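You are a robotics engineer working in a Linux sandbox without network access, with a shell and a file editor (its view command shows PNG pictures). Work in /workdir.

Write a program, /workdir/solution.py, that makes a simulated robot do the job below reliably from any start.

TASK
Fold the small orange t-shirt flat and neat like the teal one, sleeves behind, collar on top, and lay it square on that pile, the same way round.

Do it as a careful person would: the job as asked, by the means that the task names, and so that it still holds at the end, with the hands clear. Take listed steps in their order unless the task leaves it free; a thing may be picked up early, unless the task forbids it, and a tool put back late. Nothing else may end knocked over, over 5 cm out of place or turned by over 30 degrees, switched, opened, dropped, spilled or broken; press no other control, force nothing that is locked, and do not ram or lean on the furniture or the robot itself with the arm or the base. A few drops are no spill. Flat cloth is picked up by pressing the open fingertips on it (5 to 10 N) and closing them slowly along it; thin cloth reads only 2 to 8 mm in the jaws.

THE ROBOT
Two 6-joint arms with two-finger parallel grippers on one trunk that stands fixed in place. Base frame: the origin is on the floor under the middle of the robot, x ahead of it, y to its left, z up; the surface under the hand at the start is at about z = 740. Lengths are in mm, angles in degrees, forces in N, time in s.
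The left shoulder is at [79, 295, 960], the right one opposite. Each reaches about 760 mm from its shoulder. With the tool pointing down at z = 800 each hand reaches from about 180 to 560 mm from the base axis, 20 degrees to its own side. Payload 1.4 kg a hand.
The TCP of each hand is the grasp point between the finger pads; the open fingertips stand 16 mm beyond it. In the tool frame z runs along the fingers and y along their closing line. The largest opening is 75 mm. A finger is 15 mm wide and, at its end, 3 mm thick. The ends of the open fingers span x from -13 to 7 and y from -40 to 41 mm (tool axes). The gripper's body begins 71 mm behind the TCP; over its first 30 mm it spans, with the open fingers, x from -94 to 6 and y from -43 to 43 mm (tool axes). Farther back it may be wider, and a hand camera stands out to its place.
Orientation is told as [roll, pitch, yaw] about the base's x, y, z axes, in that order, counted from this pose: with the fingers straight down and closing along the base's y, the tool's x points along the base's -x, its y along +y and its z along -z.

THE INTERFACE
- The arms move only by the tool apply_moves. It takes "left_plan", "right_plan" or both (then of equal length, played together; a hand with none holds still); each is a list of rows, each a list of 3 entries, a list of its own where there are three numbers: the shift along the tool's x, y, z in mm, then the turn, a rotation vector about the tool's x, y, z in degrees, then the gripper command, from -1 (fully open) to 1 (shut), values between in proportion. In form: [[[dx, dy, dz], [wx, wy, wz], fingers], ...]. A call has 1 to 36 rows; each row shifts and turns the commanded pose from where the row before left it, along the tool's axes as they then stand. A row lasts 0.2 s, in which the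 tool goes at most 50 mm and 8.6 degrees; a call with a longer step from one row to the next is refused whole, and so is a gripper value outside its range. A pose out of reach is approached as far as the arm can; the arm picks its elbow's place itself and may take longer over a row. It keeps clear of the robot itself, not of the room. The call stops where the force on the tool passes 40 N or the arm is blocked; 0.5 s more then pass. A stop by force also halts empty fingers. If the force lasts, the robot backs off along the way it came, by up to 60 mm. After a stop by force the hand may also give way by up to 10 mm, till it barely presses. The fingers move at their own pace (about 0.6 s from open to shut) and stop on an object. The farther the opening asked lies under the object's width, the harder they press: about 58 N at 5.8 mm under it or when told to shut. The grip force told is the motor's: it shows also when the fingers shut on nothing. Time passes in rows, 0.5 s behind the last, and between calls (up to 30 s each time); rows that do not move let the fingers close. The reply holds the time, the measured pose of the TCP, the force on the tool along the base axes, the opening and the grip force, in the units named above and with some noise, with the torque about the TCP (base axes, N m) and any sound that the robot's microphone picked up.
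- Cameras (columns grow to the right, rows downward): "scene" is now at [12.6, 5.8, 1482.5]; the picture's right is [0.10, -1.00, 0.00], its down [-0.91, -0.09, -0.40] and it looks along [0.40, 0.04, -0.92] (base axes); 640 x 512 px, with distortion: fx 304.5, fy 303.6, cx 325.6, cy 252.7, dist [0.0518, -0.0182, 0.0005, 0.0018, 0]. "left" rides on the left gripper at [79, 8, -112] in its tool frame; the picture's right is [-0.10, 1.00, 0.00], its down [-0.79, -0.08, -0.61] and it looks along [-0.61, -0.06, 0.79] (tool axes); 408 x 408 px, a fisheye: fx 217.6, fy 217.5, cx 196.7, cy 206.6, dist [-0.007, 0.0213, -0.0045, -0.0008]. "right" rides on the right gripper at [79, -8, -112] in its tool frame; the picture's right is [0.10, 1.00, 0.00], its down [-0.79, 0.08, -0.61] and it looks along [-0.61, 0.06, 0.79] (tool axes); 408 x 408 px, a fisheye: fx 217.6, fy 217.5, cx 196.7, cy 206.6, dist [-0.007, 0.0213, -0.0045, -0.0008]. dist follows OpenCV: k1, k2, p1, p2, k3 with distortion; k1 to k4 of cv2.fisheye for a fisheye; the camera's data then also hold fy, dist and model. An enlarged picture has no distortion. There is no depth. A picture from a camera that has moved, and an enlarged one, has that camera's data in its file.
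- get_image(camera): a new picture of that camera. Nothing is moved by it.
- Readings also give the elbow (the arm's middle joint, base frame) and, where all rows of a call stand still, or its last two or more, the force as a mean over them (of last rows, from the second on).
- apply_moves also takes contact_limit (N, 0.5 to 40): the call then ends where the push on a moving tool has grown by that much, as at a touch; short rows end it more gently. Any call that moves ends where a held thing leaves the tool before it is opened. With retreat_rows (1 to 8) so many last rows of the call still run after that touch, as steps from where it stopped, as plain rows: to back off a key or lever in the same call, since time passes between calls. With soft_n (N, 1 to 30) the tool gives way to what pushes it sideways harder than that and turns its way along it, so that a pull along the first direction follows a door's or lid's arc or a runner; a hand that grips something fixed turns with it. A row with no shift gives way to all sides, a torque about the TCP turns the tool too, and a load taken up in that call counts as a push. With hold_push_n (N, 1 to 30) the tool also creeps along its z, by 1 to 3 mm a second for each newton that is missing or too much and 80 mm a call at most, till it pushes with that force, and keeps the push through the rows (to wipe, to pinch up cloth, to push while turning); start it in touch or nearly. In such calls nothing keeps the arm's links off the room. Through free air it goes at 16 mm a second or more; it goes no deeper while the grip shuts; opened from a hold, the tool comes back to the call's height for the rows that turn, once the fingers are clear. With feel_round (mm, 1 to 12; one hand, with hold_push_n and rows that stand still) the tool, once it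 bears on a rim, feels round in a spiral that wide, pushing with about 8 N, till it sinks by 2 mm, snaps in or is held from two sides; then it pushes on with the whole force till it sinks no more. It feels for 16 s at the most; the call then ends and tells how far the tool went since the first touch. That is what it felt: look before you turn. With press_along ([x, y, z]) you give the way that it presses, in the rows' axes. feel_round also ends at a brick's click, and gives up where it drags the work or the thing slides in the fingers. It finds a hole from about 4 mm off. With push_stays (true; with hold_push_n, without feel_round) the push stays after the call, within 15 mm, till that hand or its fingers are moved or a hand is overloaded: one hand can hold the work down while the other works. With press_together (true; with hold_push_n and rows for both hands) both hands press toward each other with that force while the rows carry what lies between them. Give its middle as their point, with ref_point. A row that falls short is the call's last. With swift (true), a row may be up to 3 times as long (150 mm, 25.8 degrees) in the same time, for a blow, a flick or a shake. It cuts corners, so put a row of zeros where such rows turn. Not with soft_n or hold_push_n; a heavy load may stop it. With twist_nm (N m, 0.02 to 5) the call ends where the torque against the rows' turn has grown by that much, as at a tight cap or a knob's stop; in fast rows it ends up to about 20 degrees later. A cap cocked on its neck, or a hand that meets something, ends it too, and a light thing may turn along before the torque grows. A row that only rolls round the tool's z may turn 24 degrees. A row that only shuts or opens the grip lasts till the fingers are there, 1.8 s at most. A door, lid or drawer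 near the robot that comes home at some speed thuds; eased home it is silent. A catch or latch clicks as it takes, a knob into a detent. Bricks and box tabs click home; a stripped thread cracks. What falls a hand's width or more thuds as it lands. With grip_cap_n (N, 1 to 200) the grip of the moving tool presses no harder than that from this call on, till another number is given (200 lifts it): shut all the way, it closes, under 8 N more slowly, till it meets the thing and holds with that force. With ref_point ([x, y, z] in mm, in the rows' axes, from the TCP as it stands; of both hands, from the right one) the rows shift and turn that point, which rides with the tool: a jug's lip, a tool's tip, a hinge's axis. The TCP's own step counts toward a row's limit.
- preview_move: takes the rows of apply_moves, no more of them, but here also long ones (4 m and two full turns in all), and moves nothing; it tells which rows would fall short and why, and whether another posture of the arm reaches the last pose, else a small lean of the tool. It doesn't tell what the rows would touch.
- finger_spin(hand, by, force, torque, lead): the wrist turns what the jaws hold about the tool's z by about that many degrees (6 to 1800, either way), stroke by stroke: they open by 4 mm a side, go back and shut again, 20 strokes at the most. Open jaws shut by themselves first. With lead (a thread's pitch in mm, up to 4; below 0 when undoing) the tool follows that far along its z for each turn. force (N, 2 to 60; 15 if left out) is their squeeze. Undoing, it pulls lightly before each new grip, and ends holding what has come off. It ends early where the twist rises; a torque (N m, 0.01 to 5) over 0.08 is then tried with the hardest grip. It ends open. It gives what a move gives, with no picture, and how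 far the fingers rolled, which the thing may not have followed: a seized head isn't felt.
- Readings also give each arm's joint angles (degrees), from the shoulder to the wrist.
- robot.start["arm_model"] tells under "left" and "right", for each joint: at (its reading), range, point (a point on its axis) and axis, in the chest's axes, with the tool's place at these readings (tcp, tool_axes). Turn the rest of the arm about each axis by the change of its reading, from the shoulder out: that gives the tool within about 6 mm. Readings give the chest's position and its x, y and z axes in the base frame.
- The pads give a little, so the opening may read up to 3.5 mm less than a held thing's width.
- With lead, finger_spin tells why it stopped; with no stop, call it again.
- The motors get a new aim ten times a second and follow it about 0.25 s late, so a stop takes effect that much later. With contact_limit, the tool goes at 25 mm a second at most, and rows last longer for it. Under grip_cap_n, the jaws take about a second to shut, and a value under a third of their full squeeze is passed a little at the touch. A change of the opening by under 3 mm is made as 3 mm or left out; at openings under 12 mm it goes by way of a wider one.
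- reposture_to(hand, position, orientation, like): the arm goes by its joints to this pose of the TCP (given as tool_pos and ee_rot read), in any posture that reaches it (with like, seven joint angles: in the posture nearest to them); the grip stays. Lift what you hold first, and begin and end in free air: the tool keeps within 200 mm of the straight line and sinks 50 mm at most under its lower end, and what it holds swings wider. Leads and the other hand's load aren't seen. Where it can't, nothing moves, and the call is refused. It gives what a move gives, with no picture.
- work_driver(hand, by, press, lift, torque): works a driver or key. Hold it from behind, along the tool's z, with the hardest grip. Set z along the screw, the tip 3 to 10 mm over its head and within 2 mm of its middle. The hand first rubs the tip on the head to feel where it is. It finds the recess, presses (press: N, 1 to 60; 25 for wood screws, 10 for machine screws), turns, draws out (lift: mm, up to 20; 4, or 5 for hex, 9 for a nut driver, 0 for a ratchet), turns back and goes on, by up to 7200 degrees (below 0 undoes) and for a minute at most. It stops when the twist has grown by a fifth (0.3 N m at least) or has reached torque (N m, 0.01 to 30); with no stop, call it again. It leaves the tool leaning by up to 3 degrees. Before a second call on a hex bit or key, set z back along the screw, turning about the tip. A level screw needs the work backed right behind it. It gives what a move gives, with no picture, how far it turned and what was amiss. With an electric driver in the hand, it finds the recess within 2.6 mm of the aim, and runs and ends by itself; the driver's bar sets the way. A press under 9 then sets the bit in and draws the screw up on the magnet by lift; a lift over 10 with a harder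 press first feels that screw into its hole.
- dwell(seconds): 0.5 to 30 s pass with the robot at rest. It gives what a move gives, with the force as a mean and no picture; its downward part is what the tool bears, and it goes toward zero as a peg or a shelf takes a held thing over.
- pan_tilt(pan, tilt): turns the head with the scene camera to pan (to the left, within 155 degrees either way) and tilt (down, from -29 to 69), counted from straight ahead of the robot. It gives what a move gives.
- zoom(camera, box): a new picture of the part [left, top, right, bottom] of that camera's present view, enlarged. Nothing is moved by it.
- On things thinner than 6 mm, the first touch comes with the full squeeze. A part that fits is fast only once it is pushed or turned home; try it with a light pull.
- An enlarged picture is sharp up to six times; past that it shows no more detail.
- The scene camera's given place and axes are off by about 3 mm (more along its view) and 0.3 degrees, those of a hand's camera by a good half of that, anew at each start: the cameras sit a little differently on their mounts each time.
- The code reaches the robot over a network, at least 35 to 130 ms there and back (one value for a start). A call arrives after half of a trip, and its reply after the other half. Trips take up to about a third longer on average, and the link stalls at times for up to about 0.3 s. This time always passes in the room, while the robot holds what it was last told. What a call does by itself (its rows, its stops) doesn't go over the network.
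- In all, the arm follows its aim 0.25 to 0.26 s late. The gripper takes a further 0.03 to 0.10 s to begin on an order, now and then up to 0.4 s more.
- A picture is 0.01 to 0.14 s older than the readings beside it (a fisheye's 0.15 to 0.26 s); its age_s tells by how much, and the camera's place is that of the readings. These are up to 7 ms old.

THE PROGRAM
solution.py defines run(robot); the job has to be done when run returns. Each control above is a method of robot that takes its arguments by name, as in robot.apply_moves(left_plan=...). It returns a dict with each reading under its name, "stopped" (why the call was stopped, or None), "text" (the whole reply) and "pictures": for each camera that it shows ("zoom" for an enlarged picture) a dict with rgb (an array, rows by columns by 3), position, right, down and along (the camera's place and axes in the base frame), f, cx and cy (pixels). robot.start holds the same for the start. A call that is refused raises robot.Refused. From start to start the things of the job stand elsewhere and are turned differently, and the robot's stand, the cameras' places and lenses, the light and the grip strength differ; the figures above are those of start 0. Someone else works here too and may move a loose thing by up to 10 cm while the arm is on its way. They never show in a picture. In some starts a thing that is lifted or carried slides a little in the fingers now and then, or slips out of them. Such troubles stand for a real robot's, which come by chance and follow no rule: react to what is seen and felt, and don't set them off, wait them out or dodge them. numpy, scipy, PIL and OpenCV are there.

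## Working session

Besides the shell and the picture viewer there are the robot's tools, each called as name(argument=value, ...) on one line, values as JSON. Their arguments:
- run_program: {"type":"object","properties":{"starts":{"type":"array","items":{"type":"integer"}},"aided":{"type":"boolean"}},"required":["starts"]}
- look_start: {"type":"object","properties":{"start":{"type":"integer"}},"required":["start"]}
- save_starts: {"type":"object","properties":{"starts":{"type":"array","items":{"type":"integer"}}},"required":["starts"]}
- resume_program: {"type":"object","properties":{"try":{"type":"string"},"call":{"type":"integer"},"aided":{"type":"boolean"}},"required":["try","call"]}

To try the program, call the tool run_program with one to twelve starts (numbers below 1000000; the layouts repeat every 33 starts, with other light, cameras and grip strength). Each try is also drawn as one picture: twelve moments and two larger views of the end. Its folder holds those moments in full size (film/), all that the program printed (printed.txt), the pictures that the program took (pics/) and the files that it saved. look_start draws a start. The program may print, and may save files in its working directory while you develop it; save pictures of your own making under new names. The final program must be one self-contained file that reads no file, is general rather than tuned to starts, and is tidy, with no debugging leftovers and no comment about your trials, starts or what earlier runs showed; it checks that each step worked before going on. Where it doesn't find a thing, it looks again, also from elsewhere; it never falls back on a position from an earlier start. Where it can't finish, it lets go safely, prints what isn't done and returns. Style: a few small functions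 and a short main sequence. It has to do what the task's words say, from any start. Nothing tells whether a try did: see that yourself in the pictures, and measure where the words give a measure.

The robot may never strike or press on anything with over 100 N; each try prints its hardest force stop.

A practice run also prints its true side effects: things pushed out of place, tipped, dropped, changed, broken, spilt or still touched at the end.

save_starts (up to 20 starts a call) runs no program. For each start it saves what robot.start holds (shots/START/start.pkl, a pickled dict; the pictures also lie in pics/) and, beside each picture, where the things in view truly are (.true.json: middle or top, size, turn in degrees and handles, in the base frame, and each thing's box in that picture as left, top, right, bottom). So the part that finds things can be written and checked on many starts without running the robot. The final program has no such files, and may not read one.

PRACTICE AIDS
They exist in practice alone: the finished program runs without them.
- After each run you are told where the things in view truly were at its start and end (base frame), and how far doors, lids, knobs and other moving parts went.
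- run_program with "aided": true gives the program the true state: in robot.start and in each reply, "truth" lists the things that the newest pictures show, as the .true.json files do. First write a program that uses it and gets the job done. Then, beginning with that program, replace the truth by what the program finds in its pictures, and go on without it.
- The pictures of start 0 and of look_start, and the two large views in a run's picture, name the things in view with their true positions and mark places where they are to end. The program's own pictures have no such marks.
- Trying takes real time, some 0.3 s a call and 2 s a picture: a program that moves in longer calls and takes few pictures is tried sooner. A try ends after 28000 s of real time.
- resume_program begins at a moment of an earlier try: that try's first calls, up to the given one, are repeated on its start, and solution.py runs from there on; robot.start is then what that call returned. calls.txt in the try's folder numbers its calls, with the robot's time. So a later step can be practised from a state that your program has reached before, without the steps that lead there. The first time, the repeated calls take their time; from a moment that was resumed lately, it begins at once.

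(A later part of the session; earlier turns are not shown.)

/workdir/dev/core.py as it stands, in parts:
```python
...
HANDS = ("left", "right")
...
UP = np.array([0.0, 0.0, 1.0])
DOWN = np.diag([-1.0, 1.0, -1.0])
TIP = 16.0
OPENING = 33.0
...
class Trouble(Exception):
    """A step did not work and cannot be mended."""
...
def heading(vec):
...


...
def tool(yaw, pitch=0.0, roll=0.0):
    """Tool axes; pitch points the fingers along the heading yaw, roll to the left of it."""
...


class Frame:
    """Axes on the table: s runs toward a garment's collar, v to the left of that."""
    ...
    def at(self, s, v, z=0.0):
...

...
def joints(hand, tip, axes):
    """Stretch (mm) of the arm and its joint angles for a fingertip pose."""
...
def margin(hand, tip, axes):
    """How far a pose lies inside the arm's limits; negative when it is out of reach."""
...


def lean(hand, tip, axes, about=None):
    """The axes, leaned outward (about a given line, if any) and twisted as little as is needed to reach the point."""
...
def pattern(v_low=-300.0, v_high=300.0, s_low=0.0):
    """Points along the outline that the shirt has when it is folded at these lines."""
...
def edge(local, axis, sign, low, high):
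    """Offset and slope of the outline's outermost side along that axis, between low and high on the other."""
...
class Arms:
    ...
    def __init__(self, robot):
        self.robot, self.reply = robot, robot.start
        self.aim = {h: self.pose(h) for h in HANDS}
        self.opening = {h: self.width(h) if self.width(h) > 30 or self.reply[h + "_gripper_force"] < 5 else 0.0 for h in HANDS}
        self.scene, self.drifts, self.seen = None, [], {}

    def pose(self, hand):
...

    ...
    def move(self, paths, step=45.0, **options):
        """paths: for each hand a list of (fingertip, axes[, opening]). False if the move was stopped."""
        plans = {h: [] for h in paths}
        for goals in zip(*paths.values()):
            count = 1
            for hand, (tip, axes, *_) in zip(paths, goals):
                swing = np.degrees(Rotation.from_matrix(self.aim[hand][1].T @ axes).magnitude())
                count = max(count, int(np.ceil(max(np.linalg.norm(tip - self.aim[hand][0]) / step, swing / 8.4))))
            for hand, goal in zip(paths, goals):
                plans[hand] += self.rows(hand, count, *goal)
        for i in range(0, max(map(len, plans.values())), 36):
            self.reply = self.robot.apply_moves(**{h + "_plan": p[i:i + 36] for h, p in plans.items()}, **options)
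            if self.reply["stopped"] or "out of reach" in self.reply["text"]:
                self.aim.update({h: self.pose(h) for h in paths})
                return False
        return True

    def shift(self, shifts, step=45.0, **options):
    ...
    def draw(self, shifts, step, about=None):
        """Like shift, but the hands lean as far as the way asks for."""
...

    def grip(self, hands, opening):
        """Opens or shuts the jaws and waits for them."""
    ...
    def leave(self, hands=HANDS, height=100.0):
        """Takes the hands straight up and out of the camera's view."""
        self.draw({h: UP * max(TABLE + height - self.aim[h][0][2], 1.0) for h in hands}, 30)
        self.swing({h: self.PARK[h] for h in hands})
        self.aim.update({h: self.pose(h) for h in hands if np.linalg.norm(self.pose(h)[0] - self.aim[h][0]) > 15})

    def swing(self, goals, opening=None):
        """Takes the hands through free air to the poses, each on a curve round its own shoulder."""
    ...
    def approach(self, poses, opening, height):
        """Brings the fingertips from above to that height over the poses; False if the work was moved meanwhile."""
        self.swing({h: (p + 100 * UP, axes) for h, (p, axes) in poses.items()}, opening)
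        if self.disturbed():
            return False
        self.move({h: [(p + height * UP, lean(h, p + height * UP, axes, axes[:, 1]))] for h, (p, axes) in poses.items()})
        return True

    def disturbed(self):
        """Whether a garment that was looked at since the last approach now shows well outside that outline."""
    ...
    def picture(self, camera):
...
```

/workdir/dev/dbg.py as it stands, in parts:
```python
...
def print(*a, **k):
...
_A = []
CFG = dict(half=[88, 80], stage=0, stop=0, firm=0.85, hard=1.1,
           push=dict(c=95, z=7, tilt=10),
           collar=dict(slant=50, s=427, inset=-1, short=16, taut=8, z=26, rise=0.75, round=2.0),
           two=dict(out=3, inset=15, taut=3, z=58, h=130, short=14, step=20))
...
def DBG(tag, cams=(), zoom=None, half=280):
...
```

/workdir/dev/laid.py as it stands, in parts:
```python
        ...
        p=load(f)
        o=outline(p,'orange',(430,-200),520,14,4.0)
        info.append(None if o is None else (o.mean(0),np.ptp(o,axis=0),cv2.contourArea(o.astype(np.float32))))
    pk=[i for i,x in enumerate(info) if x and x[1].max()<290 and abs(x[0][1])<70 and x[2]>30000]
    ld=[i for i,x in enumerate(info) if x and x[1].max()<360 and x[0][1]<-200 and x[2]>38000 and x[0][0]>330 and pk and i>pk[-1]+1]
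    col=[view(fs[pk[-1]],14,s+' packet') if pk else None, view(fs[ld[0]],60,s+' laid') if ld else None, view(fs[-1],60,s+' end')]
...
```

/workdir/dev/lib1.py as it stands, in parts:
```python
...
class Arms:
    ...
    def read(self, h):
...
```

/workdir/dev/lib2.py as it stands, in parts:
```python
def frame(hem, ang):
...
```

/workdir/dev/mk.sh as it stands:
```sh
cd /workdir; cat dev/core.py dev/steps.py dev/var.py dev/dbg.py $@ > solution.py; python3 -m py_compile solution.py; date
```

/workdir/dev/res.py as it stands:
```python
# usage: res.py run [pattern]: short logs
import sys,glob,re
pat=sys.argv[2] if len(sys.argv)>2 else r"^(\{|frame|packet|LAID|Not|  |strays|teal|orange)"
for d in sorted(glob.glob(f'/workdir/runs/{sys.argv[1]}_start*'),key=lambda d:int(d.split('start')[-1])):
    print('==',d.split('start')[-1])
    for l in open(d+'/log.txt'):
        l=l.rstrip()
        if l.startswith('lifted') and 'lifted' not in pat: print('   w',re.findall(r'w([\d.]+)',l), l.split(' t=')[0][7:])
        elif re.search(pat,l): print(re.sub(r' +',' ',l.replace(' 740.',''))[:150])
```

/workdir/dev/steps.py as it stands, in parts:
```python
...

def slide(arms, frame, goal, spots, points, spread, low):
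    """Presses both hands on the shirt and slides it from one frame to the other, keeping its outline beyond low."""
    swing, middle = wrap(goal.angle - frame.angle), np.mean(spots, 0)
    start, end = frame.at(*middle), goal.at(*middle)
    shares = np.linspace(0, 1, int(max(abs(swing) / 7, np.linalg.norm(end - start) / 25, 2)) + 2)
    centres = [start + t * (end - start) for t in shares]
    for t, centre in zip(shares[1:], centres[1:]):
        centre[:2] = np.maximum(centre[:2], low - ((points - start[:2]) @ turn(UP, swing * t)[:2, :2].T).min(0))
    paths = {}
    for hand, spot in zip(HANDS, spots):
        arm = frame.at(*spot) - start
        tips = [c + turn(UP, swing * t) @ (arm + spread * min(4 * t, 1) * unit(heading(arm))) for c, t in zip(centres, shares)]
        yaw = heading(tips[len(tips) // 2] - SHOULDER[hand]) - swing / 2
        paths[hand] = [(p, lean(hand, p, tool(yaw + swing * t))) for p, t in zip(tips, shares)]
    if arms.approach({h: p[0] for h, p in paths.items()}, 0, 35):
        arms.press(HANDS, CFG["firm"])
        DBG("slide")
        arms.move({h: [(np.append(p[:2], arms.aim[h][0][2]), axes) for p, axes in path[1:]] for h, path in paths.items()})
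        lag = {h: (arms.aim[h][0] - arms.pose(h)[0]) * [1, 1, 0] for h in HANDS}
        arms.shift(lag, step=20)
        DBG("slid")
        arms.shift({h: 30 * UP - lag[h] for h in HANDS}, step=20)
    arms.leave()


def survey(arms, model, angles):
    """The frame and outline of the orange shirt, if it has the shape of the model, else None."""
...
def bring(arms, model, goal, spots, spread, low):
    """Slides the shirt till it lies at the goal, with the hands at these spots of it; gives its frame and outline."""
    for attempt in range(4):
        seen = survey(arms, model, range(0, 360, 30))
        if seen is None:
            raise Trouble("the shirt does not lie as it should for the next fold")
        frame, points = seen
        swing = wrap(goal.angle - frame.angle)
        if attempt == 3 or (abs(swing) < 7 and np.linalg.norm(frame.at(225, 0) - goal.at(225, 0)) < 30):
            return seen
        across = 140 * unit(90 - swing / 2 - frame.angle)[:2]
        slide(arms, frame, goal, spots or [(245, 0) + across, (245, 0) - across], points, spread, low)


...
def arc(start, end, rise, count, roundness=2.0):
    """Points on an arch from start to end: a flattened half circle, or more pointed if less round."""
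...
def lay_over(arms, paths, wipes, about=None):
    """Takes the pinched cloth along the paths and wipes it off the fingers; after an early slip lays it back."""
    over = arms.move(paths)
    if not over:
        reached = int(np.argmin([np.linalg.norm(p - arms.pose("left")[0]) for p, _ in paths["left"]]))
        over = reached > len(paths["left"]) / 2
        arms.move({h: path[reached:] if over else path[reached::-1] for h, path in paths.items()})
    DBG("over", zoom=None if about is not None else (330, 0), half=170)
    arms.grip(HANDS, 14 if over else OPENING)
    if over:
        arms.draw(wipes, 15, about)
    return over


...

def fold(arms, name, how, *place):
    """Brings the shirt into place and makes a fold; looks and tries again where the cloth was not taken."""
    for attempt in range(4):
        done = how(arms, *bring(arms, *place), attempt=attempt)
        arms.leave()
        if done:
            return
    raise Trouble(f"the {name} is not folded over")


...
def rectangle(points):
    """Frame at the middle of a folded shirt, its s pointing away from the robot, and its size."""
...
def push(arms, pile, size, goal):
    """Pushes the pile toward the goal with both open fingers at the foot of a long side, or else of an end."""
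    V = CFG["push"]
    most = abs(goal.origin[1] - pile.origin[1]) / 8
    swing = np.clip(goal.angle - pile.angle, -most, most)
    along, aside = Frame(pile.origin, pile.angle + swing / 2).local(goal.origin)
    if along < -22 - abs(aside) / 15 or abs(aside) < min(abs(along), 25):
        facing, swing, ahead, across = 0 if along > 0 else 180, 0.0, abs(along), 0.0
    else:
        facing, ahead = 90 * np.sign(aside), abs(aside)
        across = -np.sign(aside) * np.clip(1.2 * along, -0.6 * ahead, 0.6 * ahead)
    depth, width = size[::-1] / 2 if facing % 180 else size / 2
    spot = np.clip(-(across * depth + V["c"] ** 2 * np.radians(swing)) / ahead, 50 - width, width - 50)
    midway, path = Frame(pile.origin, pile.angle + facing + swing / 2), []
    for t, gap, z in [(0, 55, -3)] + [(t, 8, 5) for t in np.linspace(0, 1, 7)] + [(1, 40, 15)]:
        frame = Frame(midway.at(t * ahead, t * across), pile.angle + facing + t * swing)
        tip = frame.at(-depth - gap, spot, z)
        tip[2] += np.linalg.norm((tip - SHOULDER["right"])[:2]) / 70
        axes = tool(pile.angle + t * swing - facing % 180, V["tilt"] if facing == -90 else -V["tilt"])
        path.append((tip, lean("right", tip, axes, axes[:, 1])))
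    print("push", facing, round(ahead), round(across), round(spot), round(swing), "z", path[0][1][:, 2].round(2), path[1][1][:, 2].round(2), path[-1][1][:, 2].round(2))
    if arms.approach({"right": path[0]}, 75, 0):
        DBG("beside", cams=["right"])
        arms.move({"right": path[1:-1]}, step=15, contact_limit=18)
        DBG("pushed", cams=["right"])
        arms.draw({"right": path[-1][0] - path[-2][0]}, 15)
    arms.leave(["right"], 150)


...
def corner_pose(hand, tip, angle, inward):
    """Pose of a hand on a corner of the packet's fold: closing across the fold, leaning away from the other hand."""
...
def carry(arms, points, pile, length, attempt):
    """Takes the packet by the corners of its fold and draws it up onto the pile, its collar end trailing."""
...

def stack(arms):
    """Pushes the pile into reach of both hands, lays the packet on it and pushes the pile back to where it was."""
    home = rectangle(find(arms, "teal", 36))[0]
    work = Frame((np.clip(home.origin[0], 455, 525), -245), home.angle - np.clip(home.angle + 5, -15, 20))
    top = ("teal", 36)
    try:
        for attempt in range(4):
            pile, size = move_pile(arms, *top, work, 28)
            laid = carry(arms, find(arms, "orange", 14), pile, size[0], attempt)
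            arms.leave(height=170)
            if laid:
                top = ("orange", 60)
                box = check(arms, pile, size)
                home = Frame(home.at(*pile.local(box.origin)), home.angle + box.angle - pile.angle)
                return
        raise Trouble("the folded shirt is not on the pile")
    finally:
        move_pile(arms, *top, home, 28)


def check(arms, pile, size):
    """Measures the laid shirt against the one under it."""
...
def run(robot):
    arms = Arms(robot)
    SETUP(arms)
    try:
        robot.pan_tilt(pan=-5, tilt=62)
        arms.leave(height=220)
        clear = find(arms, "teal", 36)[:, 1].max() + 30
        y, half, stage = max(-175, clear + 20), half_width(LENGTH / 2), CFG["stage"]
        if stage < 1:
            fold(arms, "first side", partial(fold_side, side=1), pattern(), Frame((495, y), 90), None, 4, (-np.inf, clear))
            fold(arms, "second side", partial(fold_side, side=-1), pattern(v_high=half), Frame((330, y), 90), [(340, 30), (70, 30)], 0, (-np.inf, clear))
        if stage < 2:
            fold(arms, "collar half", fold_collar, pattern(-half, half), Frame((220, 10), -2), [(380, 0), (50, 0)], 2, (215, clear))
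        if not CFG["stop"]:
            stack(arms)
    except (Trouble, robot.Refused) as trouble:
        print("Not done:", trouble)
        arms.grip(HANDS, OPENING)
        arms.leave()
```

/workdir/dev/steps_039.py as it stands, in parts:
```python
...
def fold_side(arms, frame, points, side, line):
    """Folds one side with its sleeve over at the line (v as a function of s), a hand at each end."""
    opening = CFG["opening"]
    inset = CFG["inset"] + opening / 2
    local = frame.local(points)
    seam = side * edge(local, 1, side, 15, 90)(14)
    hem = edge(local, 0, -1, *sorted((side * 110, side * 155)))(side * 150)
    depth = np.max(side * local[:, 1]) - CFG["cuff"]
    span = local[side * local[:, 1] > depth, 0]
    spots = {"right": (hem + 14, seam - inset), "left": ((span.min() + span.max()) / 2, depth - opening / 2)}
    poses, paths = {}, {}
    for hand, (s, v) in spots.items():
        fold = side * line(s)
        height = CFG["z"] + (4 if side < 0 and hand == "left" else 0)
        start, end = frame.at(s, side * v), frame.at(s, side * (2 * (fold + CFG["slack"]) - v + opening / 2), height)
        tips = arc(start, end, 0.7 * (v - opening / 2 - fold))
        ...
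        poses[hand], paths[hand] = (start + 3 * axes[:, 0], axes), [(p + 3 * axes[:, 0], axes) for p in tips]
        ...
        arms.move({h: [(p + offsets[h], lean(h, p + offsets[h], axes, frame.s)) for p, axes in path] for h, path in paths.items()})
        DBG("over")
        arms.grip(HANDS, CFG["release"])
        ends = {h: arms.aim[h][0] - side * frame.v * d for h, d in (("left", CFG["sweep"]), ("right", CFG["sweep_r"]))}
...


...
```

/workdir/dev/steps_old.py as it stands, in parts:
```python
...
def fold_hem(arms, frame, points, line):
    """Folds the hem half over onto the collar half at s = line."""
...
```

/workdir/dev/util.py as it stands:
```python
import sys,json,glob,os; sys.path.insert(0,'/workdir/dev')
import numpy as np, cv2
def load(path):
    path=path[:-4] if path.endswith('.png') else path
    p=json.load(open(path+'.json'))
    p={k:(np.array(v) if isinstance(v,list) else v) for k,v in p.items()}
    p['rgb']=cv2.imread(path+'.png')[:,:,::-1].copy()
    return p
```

```bash
cd /workdir; python3 - <<'E'
import re
c=open('dev/core.py').read()
c=c.replace("""        self.scene, self.drifts, self.seen = None, [], {}
""","""        self.scene, self.drifts, self.seen, self.astray = None, [], {}, set()
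""")
c=c.replace("""                self.aim.update({h: self.pose(h) for h in paths})
                return False
""","""                self.aim.update({h: self.pose(h) for h in paths})
                self.astray.update(paths)
                return False
""")
c=c.replace("""        self.aim.update({h: self.pose(h) for h in hands if np.linalg.norm(self.pose(h)[0] - self.aim[h][0]) > 15})
""","""        for hand in sorted(self.astray.intersection(hands)):
            tip, axes = self.aim[hand] = self.PARK[hand]
            angles = Rotation.from_matrix(axes @ DOWN).as_euler("xyz", degrees=True)
            self.reply = self.robot.reposture_to(hand=hand, position=list(tip - TIP * axes[:, 2]), orientation=list(angles))
            self.astray.remove(hand)
""")
c=c.replace('''        """Brings the fingertips from above to that height over the poses; False if the work was moved meanwhile."""
        self.swing({h: (p + 100 * UP, axes) for h, (p, axes) in poses.items()}, opening)
        if self.disturbed():
            return False
        self.move({h: [(p + height * UP, lean(h, p + height * UP, axes, axes[:, 1]))] for h, (p, axes) in poses.items()})
        return True
''','''        """Brings the fingertips from above to that height over the poses; False if stopped or if the work was moved."""
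        if not self.swing({h: (p + 100 * UP, axes) for h, (p, axes) in poses.items()}, opening) or self.disturbed():
            return False
        return self.move({h: [(p + height * UP, lean(h, p + height * UP, axes, axes[:, 1]))] for h, (p, axes) in poses.items()})
''')
open('dev/core.py','w').write(c)

s=open('dev/steps.py').read()
s=s.replace('''    for attempt in range(4):
        seen = survey(arms, model, range(0, 360, 30))
''','''    angles = range(0, 360, 30) if spots is None else range(-15, 136, 30)
    for attempt in range(5):
        seen = survey(arms, model, angles)
''').replace('''        if attempt == 3 or (abs(swing) < 7 and np.linalg.norm(frame.at(225, 0) - goal.at(225, 0)) < 30):
            return seen
''','''        if max(abs(swing) / 7, np.linalg.norm(frame.at(225, 0) - goal.at(225, 0)) / 30) < (1 if attempt < 3 else 1.7):
            return seen
''').replace('''points, spread, low)


def pinch''','''points, spread, low)
    raise Trouble("the shirt could not be slid into place")


def pinch''')
s=s.replace('''def fold(arms, name''','''def fold_hem(arms, frame, points, attempt):
    """Takes the strip by its hem and folds that half over the sleeves."""
    V = CFG["hem"]
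    local = frame.local(points)
    hem, middle = edge(local, 0, -1, -70, 70), (edge(local, 1, 1, 20, 400) + edge(local, 1, -1, 20, 400)) / 2
    poses, paths = {}, {}
    for hand, side in zip(HANDS, (1, -1)):
        v, depth = middle(0) + side * V["v"], OPENING - V["out"] + 5 * attempt
        start = frame.at(hem(v) + depth - OPENING / 2, v)
        end = frame.at(V["end"] - depth, middle(400) + side * (V["v"] + V["taut"]), V["z"])
        poses[hand], *paths[hand] = [corner_pose(hand, p, frame.angle, V["lean"]) for p in [start] + arc(start, end, V["rise"], 16)]
    wipes = {h: V["wipe"] * frame.s for h in HANDS}
    return pinch(arms, poses, 24, CFG["hard"]) is not None and lay_over(arms, paths, wipes, frame.v)


def fold(arms, name''')
s=s.replace('''        axes = tool(pile.angle + t * swing - facing % 180, V["tilt"] if facing == -90 else -V["tilt"])
''','''        axes = tool(pile.angle + t * swing - (facing if facing % 180 else 0), -V["tilt"] if facing else -10)
''')
s=s.replace('''def stack(arms):''','''def turn_onto(arms, points, pile, length, attempt):
    """Lifts the packet by its fold and drapes it over the pile, so that its underside comes on top."""
    V = CFG["flip"]
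    box, size = rectangle(points)
    print("packet", box.origin.round(), round(box.angle, 1), size.round())
    if size[0] > length + 50:
        raise Trouble("the shirt is not folded in half")
    local = box.local(points)
    crease = edge(local, 0, -1, -70, 70)
    middle = np.mean([edge(local, 1, side, -95, 60)(-95) for side in (1, -1)])
    spots = {h: box.at(crease(v) - V["out"] + 5 * attempt + OPENING / 2, v) for h, v in zip(HANDS, (middle + V["v"], middle - V["v"]))}
    start = Frame((spots["left"] + spots["right"]) / 2, heading(spots["left"] - spots["right"]) - 90)
    end, span = Frame(pile.at(length / 2 - V["short"], 0), pile.angle), V["v"] + V["taut"]

    def through(frame, way, leans):
        paths = {h: [corner_pose(h, frame.at(s, side * span, z), frame.angle, inward) for s, z in way]
                 for h, side, inward in zip(HANDS, (1, -1), leans)}
        return arms.move(paths, step=V["step"])

    poses = {h: corner_pose(h, spots[h], box.angle, inward) for h, inward in zip(HANDS, (40, 34))}
    if pinch(arms, poses, 34, 1.0) is None:
        return False
    H = V["h"]
    laid = through(start, [(5, 55), (20, 130), (30, 200), (30, H)], (40, 34))
    DBG("hang", zoom=start.at(60, 0), half=260)
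    laid = laid and through(end, [(-length - 10, H), (-length - 10, 250)], (50, 26))
    DBG("across")
    laid = laid and through(end, [(-190, 225), (-140, 190), (-95, 150), (-55, 112), (-25, 85), (0, V["z"])], (50, 26))
    DBG("down")
    arms.grip(HANDS, 24)
    arms.draw({h: V["wipe"][0] * end.s + side * V["wipe"][1] * end.v + V["wipe"][2] * UP for h, side in zip(HANDS, (1, -1))}, 12)
    return laid


def stack(arms):''')
s=s.replace('''    work = Frame((np.clip(home.origin[0], 455, 525), -245), home.angle - np.clip(home.angle + 5, -15, 20))
''','''    work = Frame((np.clip(home.origin[0], 455, 525), -245), home.angle - np.clip(home.angle + 5, -15, 20))
    if CFG["way"] == "B":
        x = np.clip(home.origin[0], 400, 480)
        work = Frame((x, min(-245, 0.6 * (x - 455) - 245) if x < 455 else x - 700), work.angle)
''')
s=s.replace('''laid = carry(arms,''','''laid = (turn_onto if CFG["way"] == "B" else carry)(arms,''')
s=s.replace('''        if stage < 2:
''','''        if stage < 2 and CFG["way"] == "B":
            fold(arms, "hem half", fold_hem, pattern(-half, half), Frame((238, 5), -2), [(365, 0), (45, 0)], 2, (215, clear))
        elif stage < 2:
''')
s=s.replace('''    DBG("over", zoom=None if about is not None else (330, 0), half=170)
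''','''    DBG("over")
''')
s=s.replace('''                box = check(arms, pile, size)
''','''                box = check(arms, pile, size)
                SIDEVIEW(arms, pile)
''')
open('dev/steps.py','w').write(s)

d=open('dev/dbg.py').read()
d=d.replace('''CFG = dict(half=[88, 80],''','''CFG = dict(way="B", hem=dict(v=48, out=3, end=430, taut=2, z=22, lean=40, rise=140, wipe=40),
           flip=dict(v=62, out=3, short=14, taut=3, h=280, z=58, step=20, wipe=(12, 35, 12)), half=[88, 80],''').replace("tilt=10","tilt=15")
d+='''
def SIDEVIEW(arms, pile):
    for tip, axes in ((pile.at(0, -215, 45), tool(pile.angle + 90 - 25, 48)), (pile.at(0, 215, 45), tool(pile.angle - 90 + 25, 48))):
        h = "right" if pile.local(tip)[1] < 0 else "left"
        arms.swing({h: (tip + 120 * UP, axes)}, 75)
        arms.move({h: [(tip + 30 * UP, lean(h, tip + 30 * UP, axes))]})
        arms.picture(h)
        arms.leave([h], 200)
'''
open('dev/dbg.py','w').write(d)
E
cat > dev/var.py <<'E'
_A_ = dict(way="A", two=dict(h=105))
_N = dict(flip=dict(v=46, wipe=(35, 10, 10)))
_W = dict(hem=dict(v=60))
_S = dict(half=[86, 86])
VAR = {66: {}, 68: _N, 71: _W, 77: {**_N, **_S}, 80: {}, 84: _N, 87: _S, 98: {**_W, **_N}, 91: {}, 72: _S, 90: _A_, 79: _A_}
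E
bash dev/mk.sh; cd dev; python3 - <<'E'
import json
import numpy as np
src=open('core.py').read()+open('steps.py').read()
exec(src)
P=json.load(open('piles_all.json'))
for s,x,y,h in sorted(P,key=lambda p:p[1]):
    a=h-np.clip(h+5,-15,20); X=np.clip(x,400,480); W=Frame((X,min(-245,0.6*(X-455)-245) if X<455 else X-700),a)
    end=Frame(W.at(96,0),a); out=[]
    for V in (49,65):
      m=[]
      for hand,side,inw in zip(HANDS,(1,-1),(50,26)):
        m.append(round(min(margin(hand,*corner_pose(hand,end.at(s_,side*V,z),a,inw)) for s_,z in [(-230,280),(-230,250),(-140,190),(-55,112),(0,58),(30,70)])))
      out.append(m)
    # return push margins
    mm=[]
    for t in (0,.5,1):
        F=Frame(W.origin*(1-t)+t*np.array([x,y,740]),a*(1-t)+t*h)
        tip=F.at(0,103,10); ax=tool(F.angle+90,-15); L=lean("right",tip,ax,ax[:,1])
        mm.append((round(joints("right",tip,ax)[1][-1]),round(margin("right",tip,L))))
    print(s,round(x),round(y),round(h),W.origin[:2].round(),round(a),out,mm)
E
```

```text
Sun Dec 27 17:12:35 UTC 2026
32 307 -510 -3 [ 400. -278.] -5 [[4, 5], [5, 4]] [(53, 38), (68, 50), (91, 27)]
13 311 -457 5 [ 400. -278.] -5 [[4, 5], [5, 4]] [(53, 38), (66, 52), (86, 29)]
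28 328 -395 -13 [ 400. -278.] -5 [[4, 5], [5, 4]] [(53, 38), (55, 46), (60, 53)]
11 333 -455 19 [ 400. -278.] -1 [[5, 4], [5, 4]] [(56, 40), (74, 44), (102, 16)]
27 335 -469 22 [ 400. -278.] 2 [[5, 3], [5, 4]] [(58, 42), (78, 40), (110, 8)]
18 355 -295 -12 [ 400. -278.] -5 [[4, 5], [5, 4]] [(53, 38), (50, 39), (47, 41)]
19 355 -374 25 [ 400. -278.] 5 [[5, 4], [6, 3]] [(61, 44), (74, 44), (90, 28)]
22 359 -361 -18 [ 400. -278.] -5 [[4, 5], [5, 4]] [(53, 38), (52, 41), (52, 44)]
23 359 -329 2 [ 400. -278.] -5 [[4, 5], [5, 4]] [(53, 38), (57, 45), (62, 52)]
1 364 -412 7 [ 400. -278.] -5 [[4, 5], [5, 4]] [(53, 38), (65, 51), (81, 37)]
9 367 -294 -6 [ 400. -278.] -5 [[4, 5], [5, 4]] [(53, 38), (53, 40), (52, 43)]
17 371 -511 -11 [ 400. -278.] -5 [[4, 5], [5, 4]] [(53, 38), (66, 49), (82, 36)]
3 383 -424 25 [ 400. -278.] 5 [[5, 4], [6, 3]] [(61, 44), (79, 39), (104, 14)]
4 392 -375 1 [ 400. -278.] -5 [[4, 5], [5, 4]] [(53, 38), (61, 46), (71, 47)]
8 410 -393 19 [ 410. -272.] -1 [[5, 4], [5, 3]] [(56, 38), (72, 46), (92, 26)]
31 410 -361 -20 [ 410. -272.] -5 [[5, 5], [5, 4]] [(53, 36), (53, 36), (53, 35)]
7 415 -405 10 [ 415. -269.] -5 [[6, 4], [5, 4]] [(53, 34), (68, 48), (85, 33)]
5 420 -565 20 [ 420. -266.] 0 [[5, 4], [5, 5]] [(57, 37), (87, 31), (127, 7)]
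24 428 -560 -5 [ 428. -261.] -5 [[5, 4], [4, 4]] [(53, 31), (73, 45), (95, 23)]
2 430 -476 31 [ 430. -260.] 11 [[5, 3], [5, 3]] [(66, 43), (91, 27), (124, 7)]
12 430 -481 29 [ 430. -260.] 9 [[5, 4], [5, 5]] [(64, 42), (89, 29), (123, 7)]
29 431 -339 9 [ 431. -259.] -5 [[6, 4], [5, 5]] [(53, 31), (63, 41), (75, 43)]
16 436 -288 11 [ 436. -256.] -5 [[5, 5], [4, 4]] [(53, 29), (61, 38), (70, 46)]
30 436 -395 31 [ 436. -256.] 11 [[6, 5], [6, 4]] [(66, 42), (84, 34), (107, 11)]
6 442 -287 -29 [ 442. -253.] -14 [[4, 5], [4, 7]] [(46, 14), (43, 8), (39, 6)]
14 444 -491 -23 [ 444. -252.] -8 [[4, 5], [5, 4]] [(51, 21), (59, 33), (68, 31)]
21 444 -333 32 [ 444. -252.] 12 [[6, 4], [5, 4]] [(67, 41), (81, 37), (97, 21)]
0 449 -390 24 [ 449. -249.] 4 [[4, 4], [5, 4]] [(60, 34), (78, 40), (99, 19)]
26 454 -433 2 [ 454. -246.] -5 [[4, 4], [4, 5]] [(53, 19), (67, 39), (83, 35)]
20 469 -318 1 [ 469. -231.] -5 [[4, 6], [4, 5]] [(53, 9), (59, 25), (67, 37)]
10 470 -477 13 [ 470. -230.] -5 [[4, 6], [5, 5]] [(53, 8), (74, 43), (102, 16)]
15 552 -340 11 [ 480. -220.] -5 [[5, 7], [4, 6]] [(52, 4), (67, 14), (83, 24)]
25 558 -482 20 [ 480. -220.] 0 [[4, 4], [4, 4]] [(56, 9), (82, 36), (111, 7)]
```

run_program(starts=[66,68,71,77,80,84,87,98,91,72,90,79])

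```text
start 66: the program ran to its end; ended at 307 s after 206 calls; force stops 0; side effects: none; picture: runs/046_start66/film.png
truly, at the start (base frame, mm): small orange t-shirt middle [445.0, 68.0, 742.0], its own corners (two of the hem, then the upper outer ends) [[697.0, 201.0, 742.0], [652.0, -129.0, 742.0], [297.0, -167.0, 743.0], [366.0, 333.0, 743.0]], the middle of its top edge [244.0, 95.0, 742.0], 100% lying open; folded teal t-shirt middle [449.0, -390.0, 771.0], turned 114.0 degrees; folded yellow t-shirt middle [436.0, -386.0, 750.0], turned 112.0 degrees
truly, at the end (base frame, mm): small orange t-shirt middle [438.0, -353.0, 798.0], its own corners (two of the hem, then the upper outer ends) [[364.0, -417.0, 783.0], [345.0, -325.0, 797.0], [405.0, -389.0, 801.0], [390.0, -303.0, 803.0]], the middle of its top edge [319.0, -343.0, 783.0], 25% lying open; folded teal t-shirt middle [436.0, -370.0, 771.0], turned 98.0 degrees; folded yellow t-shirt middle [430.0, -377.0, 750.0], turned 99.0 degrees

start 68: the program ran to its end; ended at 318 s after 207 calls; force stops 0; side effects: none; picture: runs/046_start68/film.png
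truly, at the start (base frame, mm): small orange t-shirt middle [428.0, 81.0, 742.0], its own corners (two of the hem, then the upper outer ends) [[642.0, 269.0, 742.0], [675.0, -62.0, 742.0], [338.0, -181.0, 743.0], [289.0, 321.0, 743.0]], the middle of its top edge [226.0, 62.0, 742.0], 100% lying open
truly, at the end (base frame, mm): small orange t-shirt middle [428.0, -465.0, 794.0], its own corners (two of the hem, then the upper outer ends) [[383.0, -576.0, 742.0], [342.0, -423.0, 784.0], [395.0, -517.0, 793.0], [343.0, -529.0, 783.0]], the middle of its top edge [310.0, -467.0, 781.0], 31% lying open; folded teal t-shirt middle [427.0, -450.0, 771.0], turned 111.0 degrees; folded yellow t-shirt middle [421.0, -453.0, 750.0], turned 110.0 degrees

start 71: the program ran to its end; ended at 267 s after 185 calls; force stops 0; side effects: none; picture: runs/046_start71/film.png
truly, at the start (base frame, mm): small orange t-shirt middle [420.0, -47.0, 742.0], its own corners (two of the hem, then the upper outer ends) [[676.0, 78.0, 742.0], [620.0, -250.0, 742.0], [265.0, -277.0, 743.0], [349.0, 221.0, 743.0]], the middle of its top edge [220.0, -13.0, 742.0], 100% lying open; folded teal t-shirt middle [420.0, -565.0, 771.0], turned 110.0 degrees; folded yellow t-shirt middle [407.0, -564.0, 750.0], turned 107.0 degrees
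truly, at the end (base frame, mm): small orange t-shirt middle [427.0, -575.0, 798.0], its own corners (two of the hem, then the upper outer ends) [[353.0, -634.0, 789.0], [363.0, -538.0, 785.0], [396.0, -622.0, 799.0], [356.0, -536.0, 783.0]], the middle of its top edge [301.0, -584.0, 777.0], 27% lying open; folded teal t-shirt middle [420.0, -565.0, 771.0], turned 105.0 degrees; folded yellow t-shirt middle [404.0, -569.0, 750.0], turned 105.0 degrees

start 77: the program ran to its end; ended at 276 s after 189 calls; force stops 0; side effects: none; picture: runs/046_start77/film.png
truly, at the start (base frame, mm): small orange t-shirt middle [427.0, -14.0, 742.0], its own corners (two of the hem, then the upper outer ends) [[623.0, 193.0, 742.0], [686.0, -134.0, 742.0], [362.0, -284.0, 743.0], [267.0, 212.0, 743.0]], the middle of its top edge [228.0, -53.0, 742.0], 100% lying open; folded teal t-shirt middle [333.0, -455.0, 771.0], turned 109.0 degrees; folded yellow t-shirt middle [320.0, -454.0, 750.0], turned 107.0 degrees
truly, at the end (base frame, mm): small orange t-shirt middle [344.0, -471.0, 793.0], its own corners (two of the hem, then the upper outer ends) [[296.0, -565.0, 787.0], [231.0, -461.0, 790.0], [310.0, -506.0, 793.0], [283.0, -446.0, 796.0]], the middle of its top edge [232.0, -500.0, 783.0], 28% lying open; folded teal t-shirt middle [331.0, -447.0, 771.0], turned 111.0 degrees; folded yellow t-shirt middle [325.0, -451.0, 750.0], turned 108.0 degrees

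start 80: the program ran to its end; ended at 357 s after 242 calls; force stops 0; side effects: child pile was pushed out of place; picture: runs/046_start80/film.png
truly, at the start (base frame, mm): small orange t-shirt middle [447.0, -19.0, 742.0], its own corners (two of the hem, then the upper outer ends) [[712.0, 86.0, 742.0], [631.0, -237.0, 742.0], [274.0, -235.0, 743.0], [398.0, 254.0, 743.0]], the middle of its top edge [250.0, 31.0, 742.0], 100% lying open; folded teal t-shirt middle [444.0, -491.0, 771.0], turned 67.0 degrees; folded yellow t-shirt middle [439.0, -484.0, 750.0], turned 65.0 degrees
truly, at the end (base frame, mm): small orange t-shirt middle [399.0, -441.0, 793.0], its own corners (two of the hem, then the upper outer ends) [[282.0, -482.0, 756.0], [384.0, -326.0, 784.0], [339.0, -465.0, 801.0], [303.0, -435.0, 788.0]], the middle of its top edge [311.0, -360.0, 780.0], 32% lying open; folded teal t-shirt middle [404.0, -439.0, 771.0], turned 66.0 degrees; folded yellow t-shirt middle [407.0, -437.0, 750.0], turned 67.0 degrees

start 84: the program ran to its end; ended at 256 s after 184 calls; force stops 0; side effects: none; picture: runs/046_start84/film.png
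truly, at the start (base frame, mm): small orange t-shirt middle [445.0, 132.0, 742.0], its own corners (two of the hem, then the upper outer ends) [[654.0, 326.0, 742.0], [695.0, -5.0, 742.0], [362.0, -133.0, 743.0], [300.0, 368.0, 743.0]], the middle of its top edge [244.0, 107.0, 742.0], 100% lying open; folded teal t-shirt middle [355.0, -295.0, 771.0], turned 78.0 degrees; folded yellow t-shirt middle [347.0, -282.0, 750.0], turned 76.0 degrees
truly, at the end (base frame, mm): small orange t-shirt middle [379.0, -301.0, 793.0], its own corners (two of the hem, then the upper outer ends) [[287.0, -391.0, 746.0], [287.0, -242.0, 786.0], [344.0, -326.0, 796.0], [345.0, -236.0, 794.0]], the middle of its top edge [261.0, -276.0, 780.0], 28% lying open

start 87: the program ran to its end; ended at 314 s after 223 calls; force stops 0; side effects: none; picture: runs/046_start87/film.png
truly, at the start (base frame, mm): small orange t-shirt middle [403.0, 85.0, 742.0], its own corners (two of the hem, then the upper outer ends) [[595.0, 296.0, 742.0], [664.0, -30.0, 742.0], [344.0, -186.0, 743.0], [238.0, 307.0, 743.0]], the middle of its top edge [205.0, 42.0, 742.0], 100% lying open; folded teal t-shirt middle [444.0, -333.0, 771.0], turned 122.0 degrees; folded yellow t-shirt middle [432.0, -328.0, 750.0], turned 119.0 degrees
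truly, at the end (base frame, mm): small orange t-shirt middle [425.0, -306.0, 796.0], its own corners (two of the hem, then the upper outer ends) [[362.0, -378.0, 792.0], [317.0, -279.0, 787.0], [405.0, -325.0, 797.0], [361.0, -272.0, 803.0]], the middle of its top edge [313.0, -325.0, 784.0], 27% lying open

start 98: the program ran to its end; ended at 199 s after 170 calls; force stops 0; side effects: none; picture: runs/046_start98/film.png
truly, at the start (base frame, mm): small orange t-shirt middle [429.0, -59.0, 742.0], its own corners (two of the hem, then the upper outer ends) [[671.0, 92.0, 742.0], [649.0, -240.0, 742.0], [297.0, -303.0, 743.0], [331.0, 201.0, 743.0]], the middle of its top edge [227.0, -45.0, 742.0], 100% lying open; folded teal t-shirt middle [307.0, -510.0, 771.0], turned 87.0 degrees; folded yellow t-shirt middle [297.0, -498.0, 750.0], turned 84.0 degrees
truly, at the end (base frame, mm): small orange t-shirt middle [402.0, 49.0, 745.0], its own corners (two of the hem, then the upper outer ends) [[495.0, -178.0, 758.0], [350.0, -170.0, 766.0], [413.0, 139.0, 761.0], [609.0, 159.0, 742.0]], the middle of its top edge [372.0, 252.0, 742.0], 72% lying open; folded teal t-shirt middle [307.0, -510.0, 771.0], turned 87.0 degrees; folded yellow t-shirt middle [297.0, -498.0, 750.0], turned 84.0 degrees

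start 91: the program ran to its end; ended at 444 s after 294 calls; force stops 1, the hardest at 40 N; side effects: none; picture: runs/046_start91/film.png
truly, at the start (base frame, mm): small orange t-shirt middle [511.0, -51.0, 742.0], its own corners (two of the hem, then the upper outer ends) [[764.0, 81.0, 742.0], [717.0, -249.0, 742.0], [362.0, -285.0, 743.0], [433.0, 215.0, 743.0]], the middle of its top edge [310.0, -23.0, 742.0], 100% lying open; folded teal t-shirt middle [558.0, -482.0, 771.0], turned 110.0 degrees; folded yellow t-shirt middle [545.0, -480.0, 750.0], turned 107.0 degrees
truly, at the end (base frame, mm): small orange t-shirt middle [553.0, -433.0, 793.0], its own corners (two of the hem, then the upper outer ends) [[515.0, -553.0, 763.0], [475.0, -342.0, 778.0], [503.0, -486.0, 790.0], [470.0, -508.0, 783.0]], the middle of its top edge [422.0, -432.0, 776.0], 34% lying open

start 72: the program ran to its end; ended at 214 s after 161 calls; force stops 0; side effects: none; picture: runs/046_start72/film.png
truly, at the start (base frame, mm): small orange t-shirt middle [498.0, 158.0, 742.0], its own corners (two of the hem, then the upper outer ends) [[737.0, 314.0, 742.0], [722.0, -18.0, 742.0], [372.0, -89.0, 743.0], [394.0, 415.0, 743.0]], the middle of its top edge [295.0, 167.0, 742.0], 100% lying open; folded teal t-shirt middle [442.0, -287.0, 771.0], turned 61.0 degrees; folded yellow t-shirt middle [438.0, -280.0, 750.0], turned 58.0 degrees
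truly, at the end (base frame, mm): small orange t-shirt middle [455.0, -273.0, 793.0], its own corners (two of the hem, then the upper outer ends) [[342.0, -330.0, 780.0], [429.0, -142.0, 780.0], [386.0, -281.0, 798.0], [416.0, -218.0, 790.0]], the middle of its top edge [358.0, -205.0, 783.0], 32% lying open

start 90: the program ran to its end; ended at 278 s after 197 calls; force stops 0; side effects: none; picture: runs/046_start90/film.png
truly, at the start (base frame, mm): small orange t-shirt middle [487.0, -34.0, 742.0], its own corners (two of the hem, then the upper outer ends) [[698.0, 158.0, 742.0], [736.0, -173.0, 742.0], [401.0, -298.0, 743.0], [344.0, 204.0, 743.0]], the middle of its top edge [285.0, -57.0, 742.0], 100% lying open; folded teal t-shirt middle [428.0, -560.0, 771.0], turned 85.0 degrees; folded yellow t-shirt middle [418.0, -547.0, 750.0], turned 83.0 degrees
truly, at the end (base frame, mm): small orange t-shirt middle [423.0, -545.0, 795.0], its own corners (two of the hem, then the upper outer ends) [[302.0, -575.0, 796.0], [292.0, -536.0, 791.0], [419.0, -606.0, 800.0], [470.0, -581.0, 791.0]], the middle of its top edge [335.0, -526.0, 797.0], 27% lying open; folded teal t-shirt middle [422.0, -534.0, 771.0], turned 91.0 degrees; folded yellow t-shirt middle [408.0, -537.0, 750.0], turned 91.0 degrees

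start 79: the program ran to its end; ended at 309 s after 202 calls; force stops 0; side effects: child pile was pushed out of place; picture: runs/046_start79/film.png
truly, at the start (base frame, mm): small orange t-shirt middle [447.0, 23.0, 742.0], its own corners (two of the hem, then the upper outer ends) [[723.0, 98.0, 742.0], [606.0, -214.0, 742.0], [251.0, -173.0, 743.0], [428.0, 300.0, 743.0]], the middle of its top edge [257.0, 94.0, 742.0], 100% lying open; folded teal t-shirt middle [311.0, -457.0, 771.0], turned 95.0 degrees; folded yellow t-shirt middle [297.0, -453.0, 750.0], turned 92.0 degrees
truly, at the end (base frame, mm): small orange t-shirt middle [339.0, -474.0, 794.0], its own corners (two of the hem, then the upper outer ends) [[240.0, -540.0, 792.0], [231.0, -489.0, 793.0], [348.0, -541.0, 807.0], [388.0, -526.0, 795.0]], the middle of its top edge [238.0, -500.0, 795.0], 27% lying open; folded teal t-shirt middle [346.0, -448.0, 771.0], turned 109.0 degrees; folded yellow t-shirt middle [354.0, -451.0, 750.0], turned 99.0 degrees
```

```bash
cd /workdir/dev; sed -i 's/abs(x\[0\]\[1\])<70 and x\[2\]>30000/abs(x[0][1])<70 and x[2]>30000/; s/(430,-200),520/(430,-200),520/; s/i>pk\[-1\]+1/i>pk[-1]/' laid.py; python3 laid.py a 046 66,68,71,77,80,84 316; python3 laid.py b 046 87,91,72,90,79 380; python3 res.py 046 "^(\{|packet|LAID|Not|  stopped)" | cut -c1-170
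```

```text
== 66
{}
   w ['2.5', '3.4'] [4.5 7.9]
   w ['3.1', '3.7'] [5.1 4.1]
   w ['3.4', '1.9'] [5.1 4.1]
packet [568. 2.] 3.6 [222. 168.]
   w ['5.6', '4.3'] [5.1 4.1]
LAID [-9. 17.] -7.0 [243. 173.] [-134. -70.] [117. 114.]
== 68
{'flip': {'v': 46, 'wipe': (35, 10, 10)}}
   w ['2.5', '2.1'] [-4.8  1.2]
   w ['3.8', '3.8'] [-0.2  0.5]
   w ['3.4', '1.8'] [-0.2  0.5]
packet [561. -4.] 0.1 [227. 170.]
   w ['3.4', '1.9'] [-0.2  0.5]
LAID [-14. -1.] -6.2 [258. 238.] [-143. -107.] [118. 131.]
== 71
{'hem': {'v': 60}}
   w ['2.0', '2.3'] [ 2.5 -8. ]
   w ['2.6', '3.5'] [ 3.9 -6.8]
   w ['2.0', '1.7'] [ 3.9 -6.8]
packet [561. -3.] -3.2 [225. 168.]
   w ['4.9', '3.5'] [ 3.9 -6.8]
LAID [-9. 4.] -4.3 [265. 179.] [-143. -82.] [127. 103.]
== 72
{'half': [86, 86]}
   w ['2.3', '3.4'] [ 0.  -3.2]
   w ['3.1', '3.4'] [ 1.9 -3.9]
   w ['2.9', '1.6'] [ 1.9 -3.9]
packet [568. 1.] -0.3 [223. 181.]
   w ['4.3', '3.8'] [ 1.9 -3.9]
 stopped: None ['left hand out of reach, approached as far as the arm can: row 19 (row 19: the arm is stretched; short by 6.0 mm and 1.0 degrees)']
Not done: the teal shirt is not in view
== 77
{'flip': {'v': 46, 'wipe': (35, 10, 10)}, 'half': [86, 86]}
   w ['1.7', '3.6'] [ 4.7 11.2]
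   w ['2.6', '3.0'] [5.  8.5]
   w ['3.0', '2.6'] [5.  8.5]
packet [568. 9.] 0.7 [224. 167.]
   w ['5.0', '6.3'] [5.  8.5]
LAID [ 3. -6.] 2.4 [247. 199.] [-119. -105.] [129. 92.]
== 79
{'way': 'A', 'two': {'h': 105}}
   w ['2.4', '3.7'] [-7.3 -1.9]
   w ['3.7', '3.7'] [-5.1 -2.8]
   w ['3.1', '3.1'] [-5.1 -2.8]
packet [327. -11.] -0.5 [227. 193.]
   w ['2.0', '5.1'] [-5.1 -2.8]
LAID [ -1. -10.] 2.6 [228. 205.] [-114. -111.] [110. 92.]
== 80
{}
   w ['1.9', '3.8'] [ 2.4 -0.5]
   w ['1.9', '3.5'] [3.7 0. ]
   w ['2.6', '2.9'] [3.7 0. ]
packet [562. 0.] 0.8 [219. 165.]
   w ['1.3', '0.0'] [3.7 0. ]
packet [560. 3.] 3.0 [222. 164.]
   w ['2.6', '1.9'] [3.7 0. ]
LAID [-13. 3.] -0.7 [258. 229.] [-143. -111.] [116. 117.]
Not done: the pile could not be pushed into place
== 84
{'flip': {'v': 46, 'wipe': (35, 10, 10)}}
   w ['2.0', '2.5'] [-3.5  0.4]
   w ['3.0', '3.5'] [-5.  -1.5]
   w ['2.8', '2.5'] [-5.  -1.5]
packet [558. -3.] 0.4 [223. 167.]
   w ['4.5', '5.0'] [-5.  -1.5]
LAID [ -3. -10.] 1.2 [254. 197.] [-129. -109.] [123. 88.]
== 87
{'half': [86, 86]}
   w ['2.0', '3.6'] [-8.5 -3.9]
   w ['2.6', '3.6'] [-3.7 -2.9]
   w ['4.0', '0.0'] [-3.7 -2.9]
   w ['5.0', '2.3'] [-3.7 -2.9]
packet [573. 6.] -3.6 [234. 167.]
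   w ['5.3', '4.0'] [-3.7 -2.9]
LAID [-9. 15.] -8.3 [234. 187.] [-129. -82.] [111. 121.]
== 90
{'way': 'A', 'two': {'h': 105}}
   w ['2.2', '3.6'] [-2.  -3.1]
   w ['2.7', '3.5'] [-0.3 -1.8]
   w ['3.2', '0.0'] [-0.3 -1.8]
   w ['3.2', '2.2'] [-0.3 -1.8]
packet [347. -0.] 3.8 [220. 176.]
   w ['2.0', '4.3'] [-0.3 -1.8]
LAID [-16. 1.] 2.1 [239. 190.] [-138. -96.] [105. 96.]
== 91
{}
   w ['1.2', '2.8'] [-1.8 15.6]
   w ['2.4', '3.8'] [-2.4 15.5]
   w ['3.4', '3.6'] [-2.  13.1]
   w ['1.8', '2.0'] [-2.  13.1]
 stopped: stopped in row 3 (right hand): the force on the tool passed its limit at 40 N (the readings are from after the stop); th []
packet [561. 8.] 4.4 [227. 174.]
   w ['2.6', '3.2'] [-2.  13.1]
LAID [-8. 5.] -1.9 [287. 234.] [-151. -108.] [138. 126.]
Not done: the pile could not be pushed into place
== 98
{'hem': {'v': 60}, 'flip': {'v': 46, 'wipe': (35, 10, 10)}}
   w ['2.0', '3.6'] [-2.2 -7.9]
   w ['0.0', '3.3'] [-1.7 -7.3]
   w ['0.0', '3.6'] [-0.8 -7.2]
   w ['0.0', '2.0'] [ 1.1 -7.4]
   w ['0.3', '3.0'] [ 3.3 -8.4]
Not done: the second side is not folded over
```

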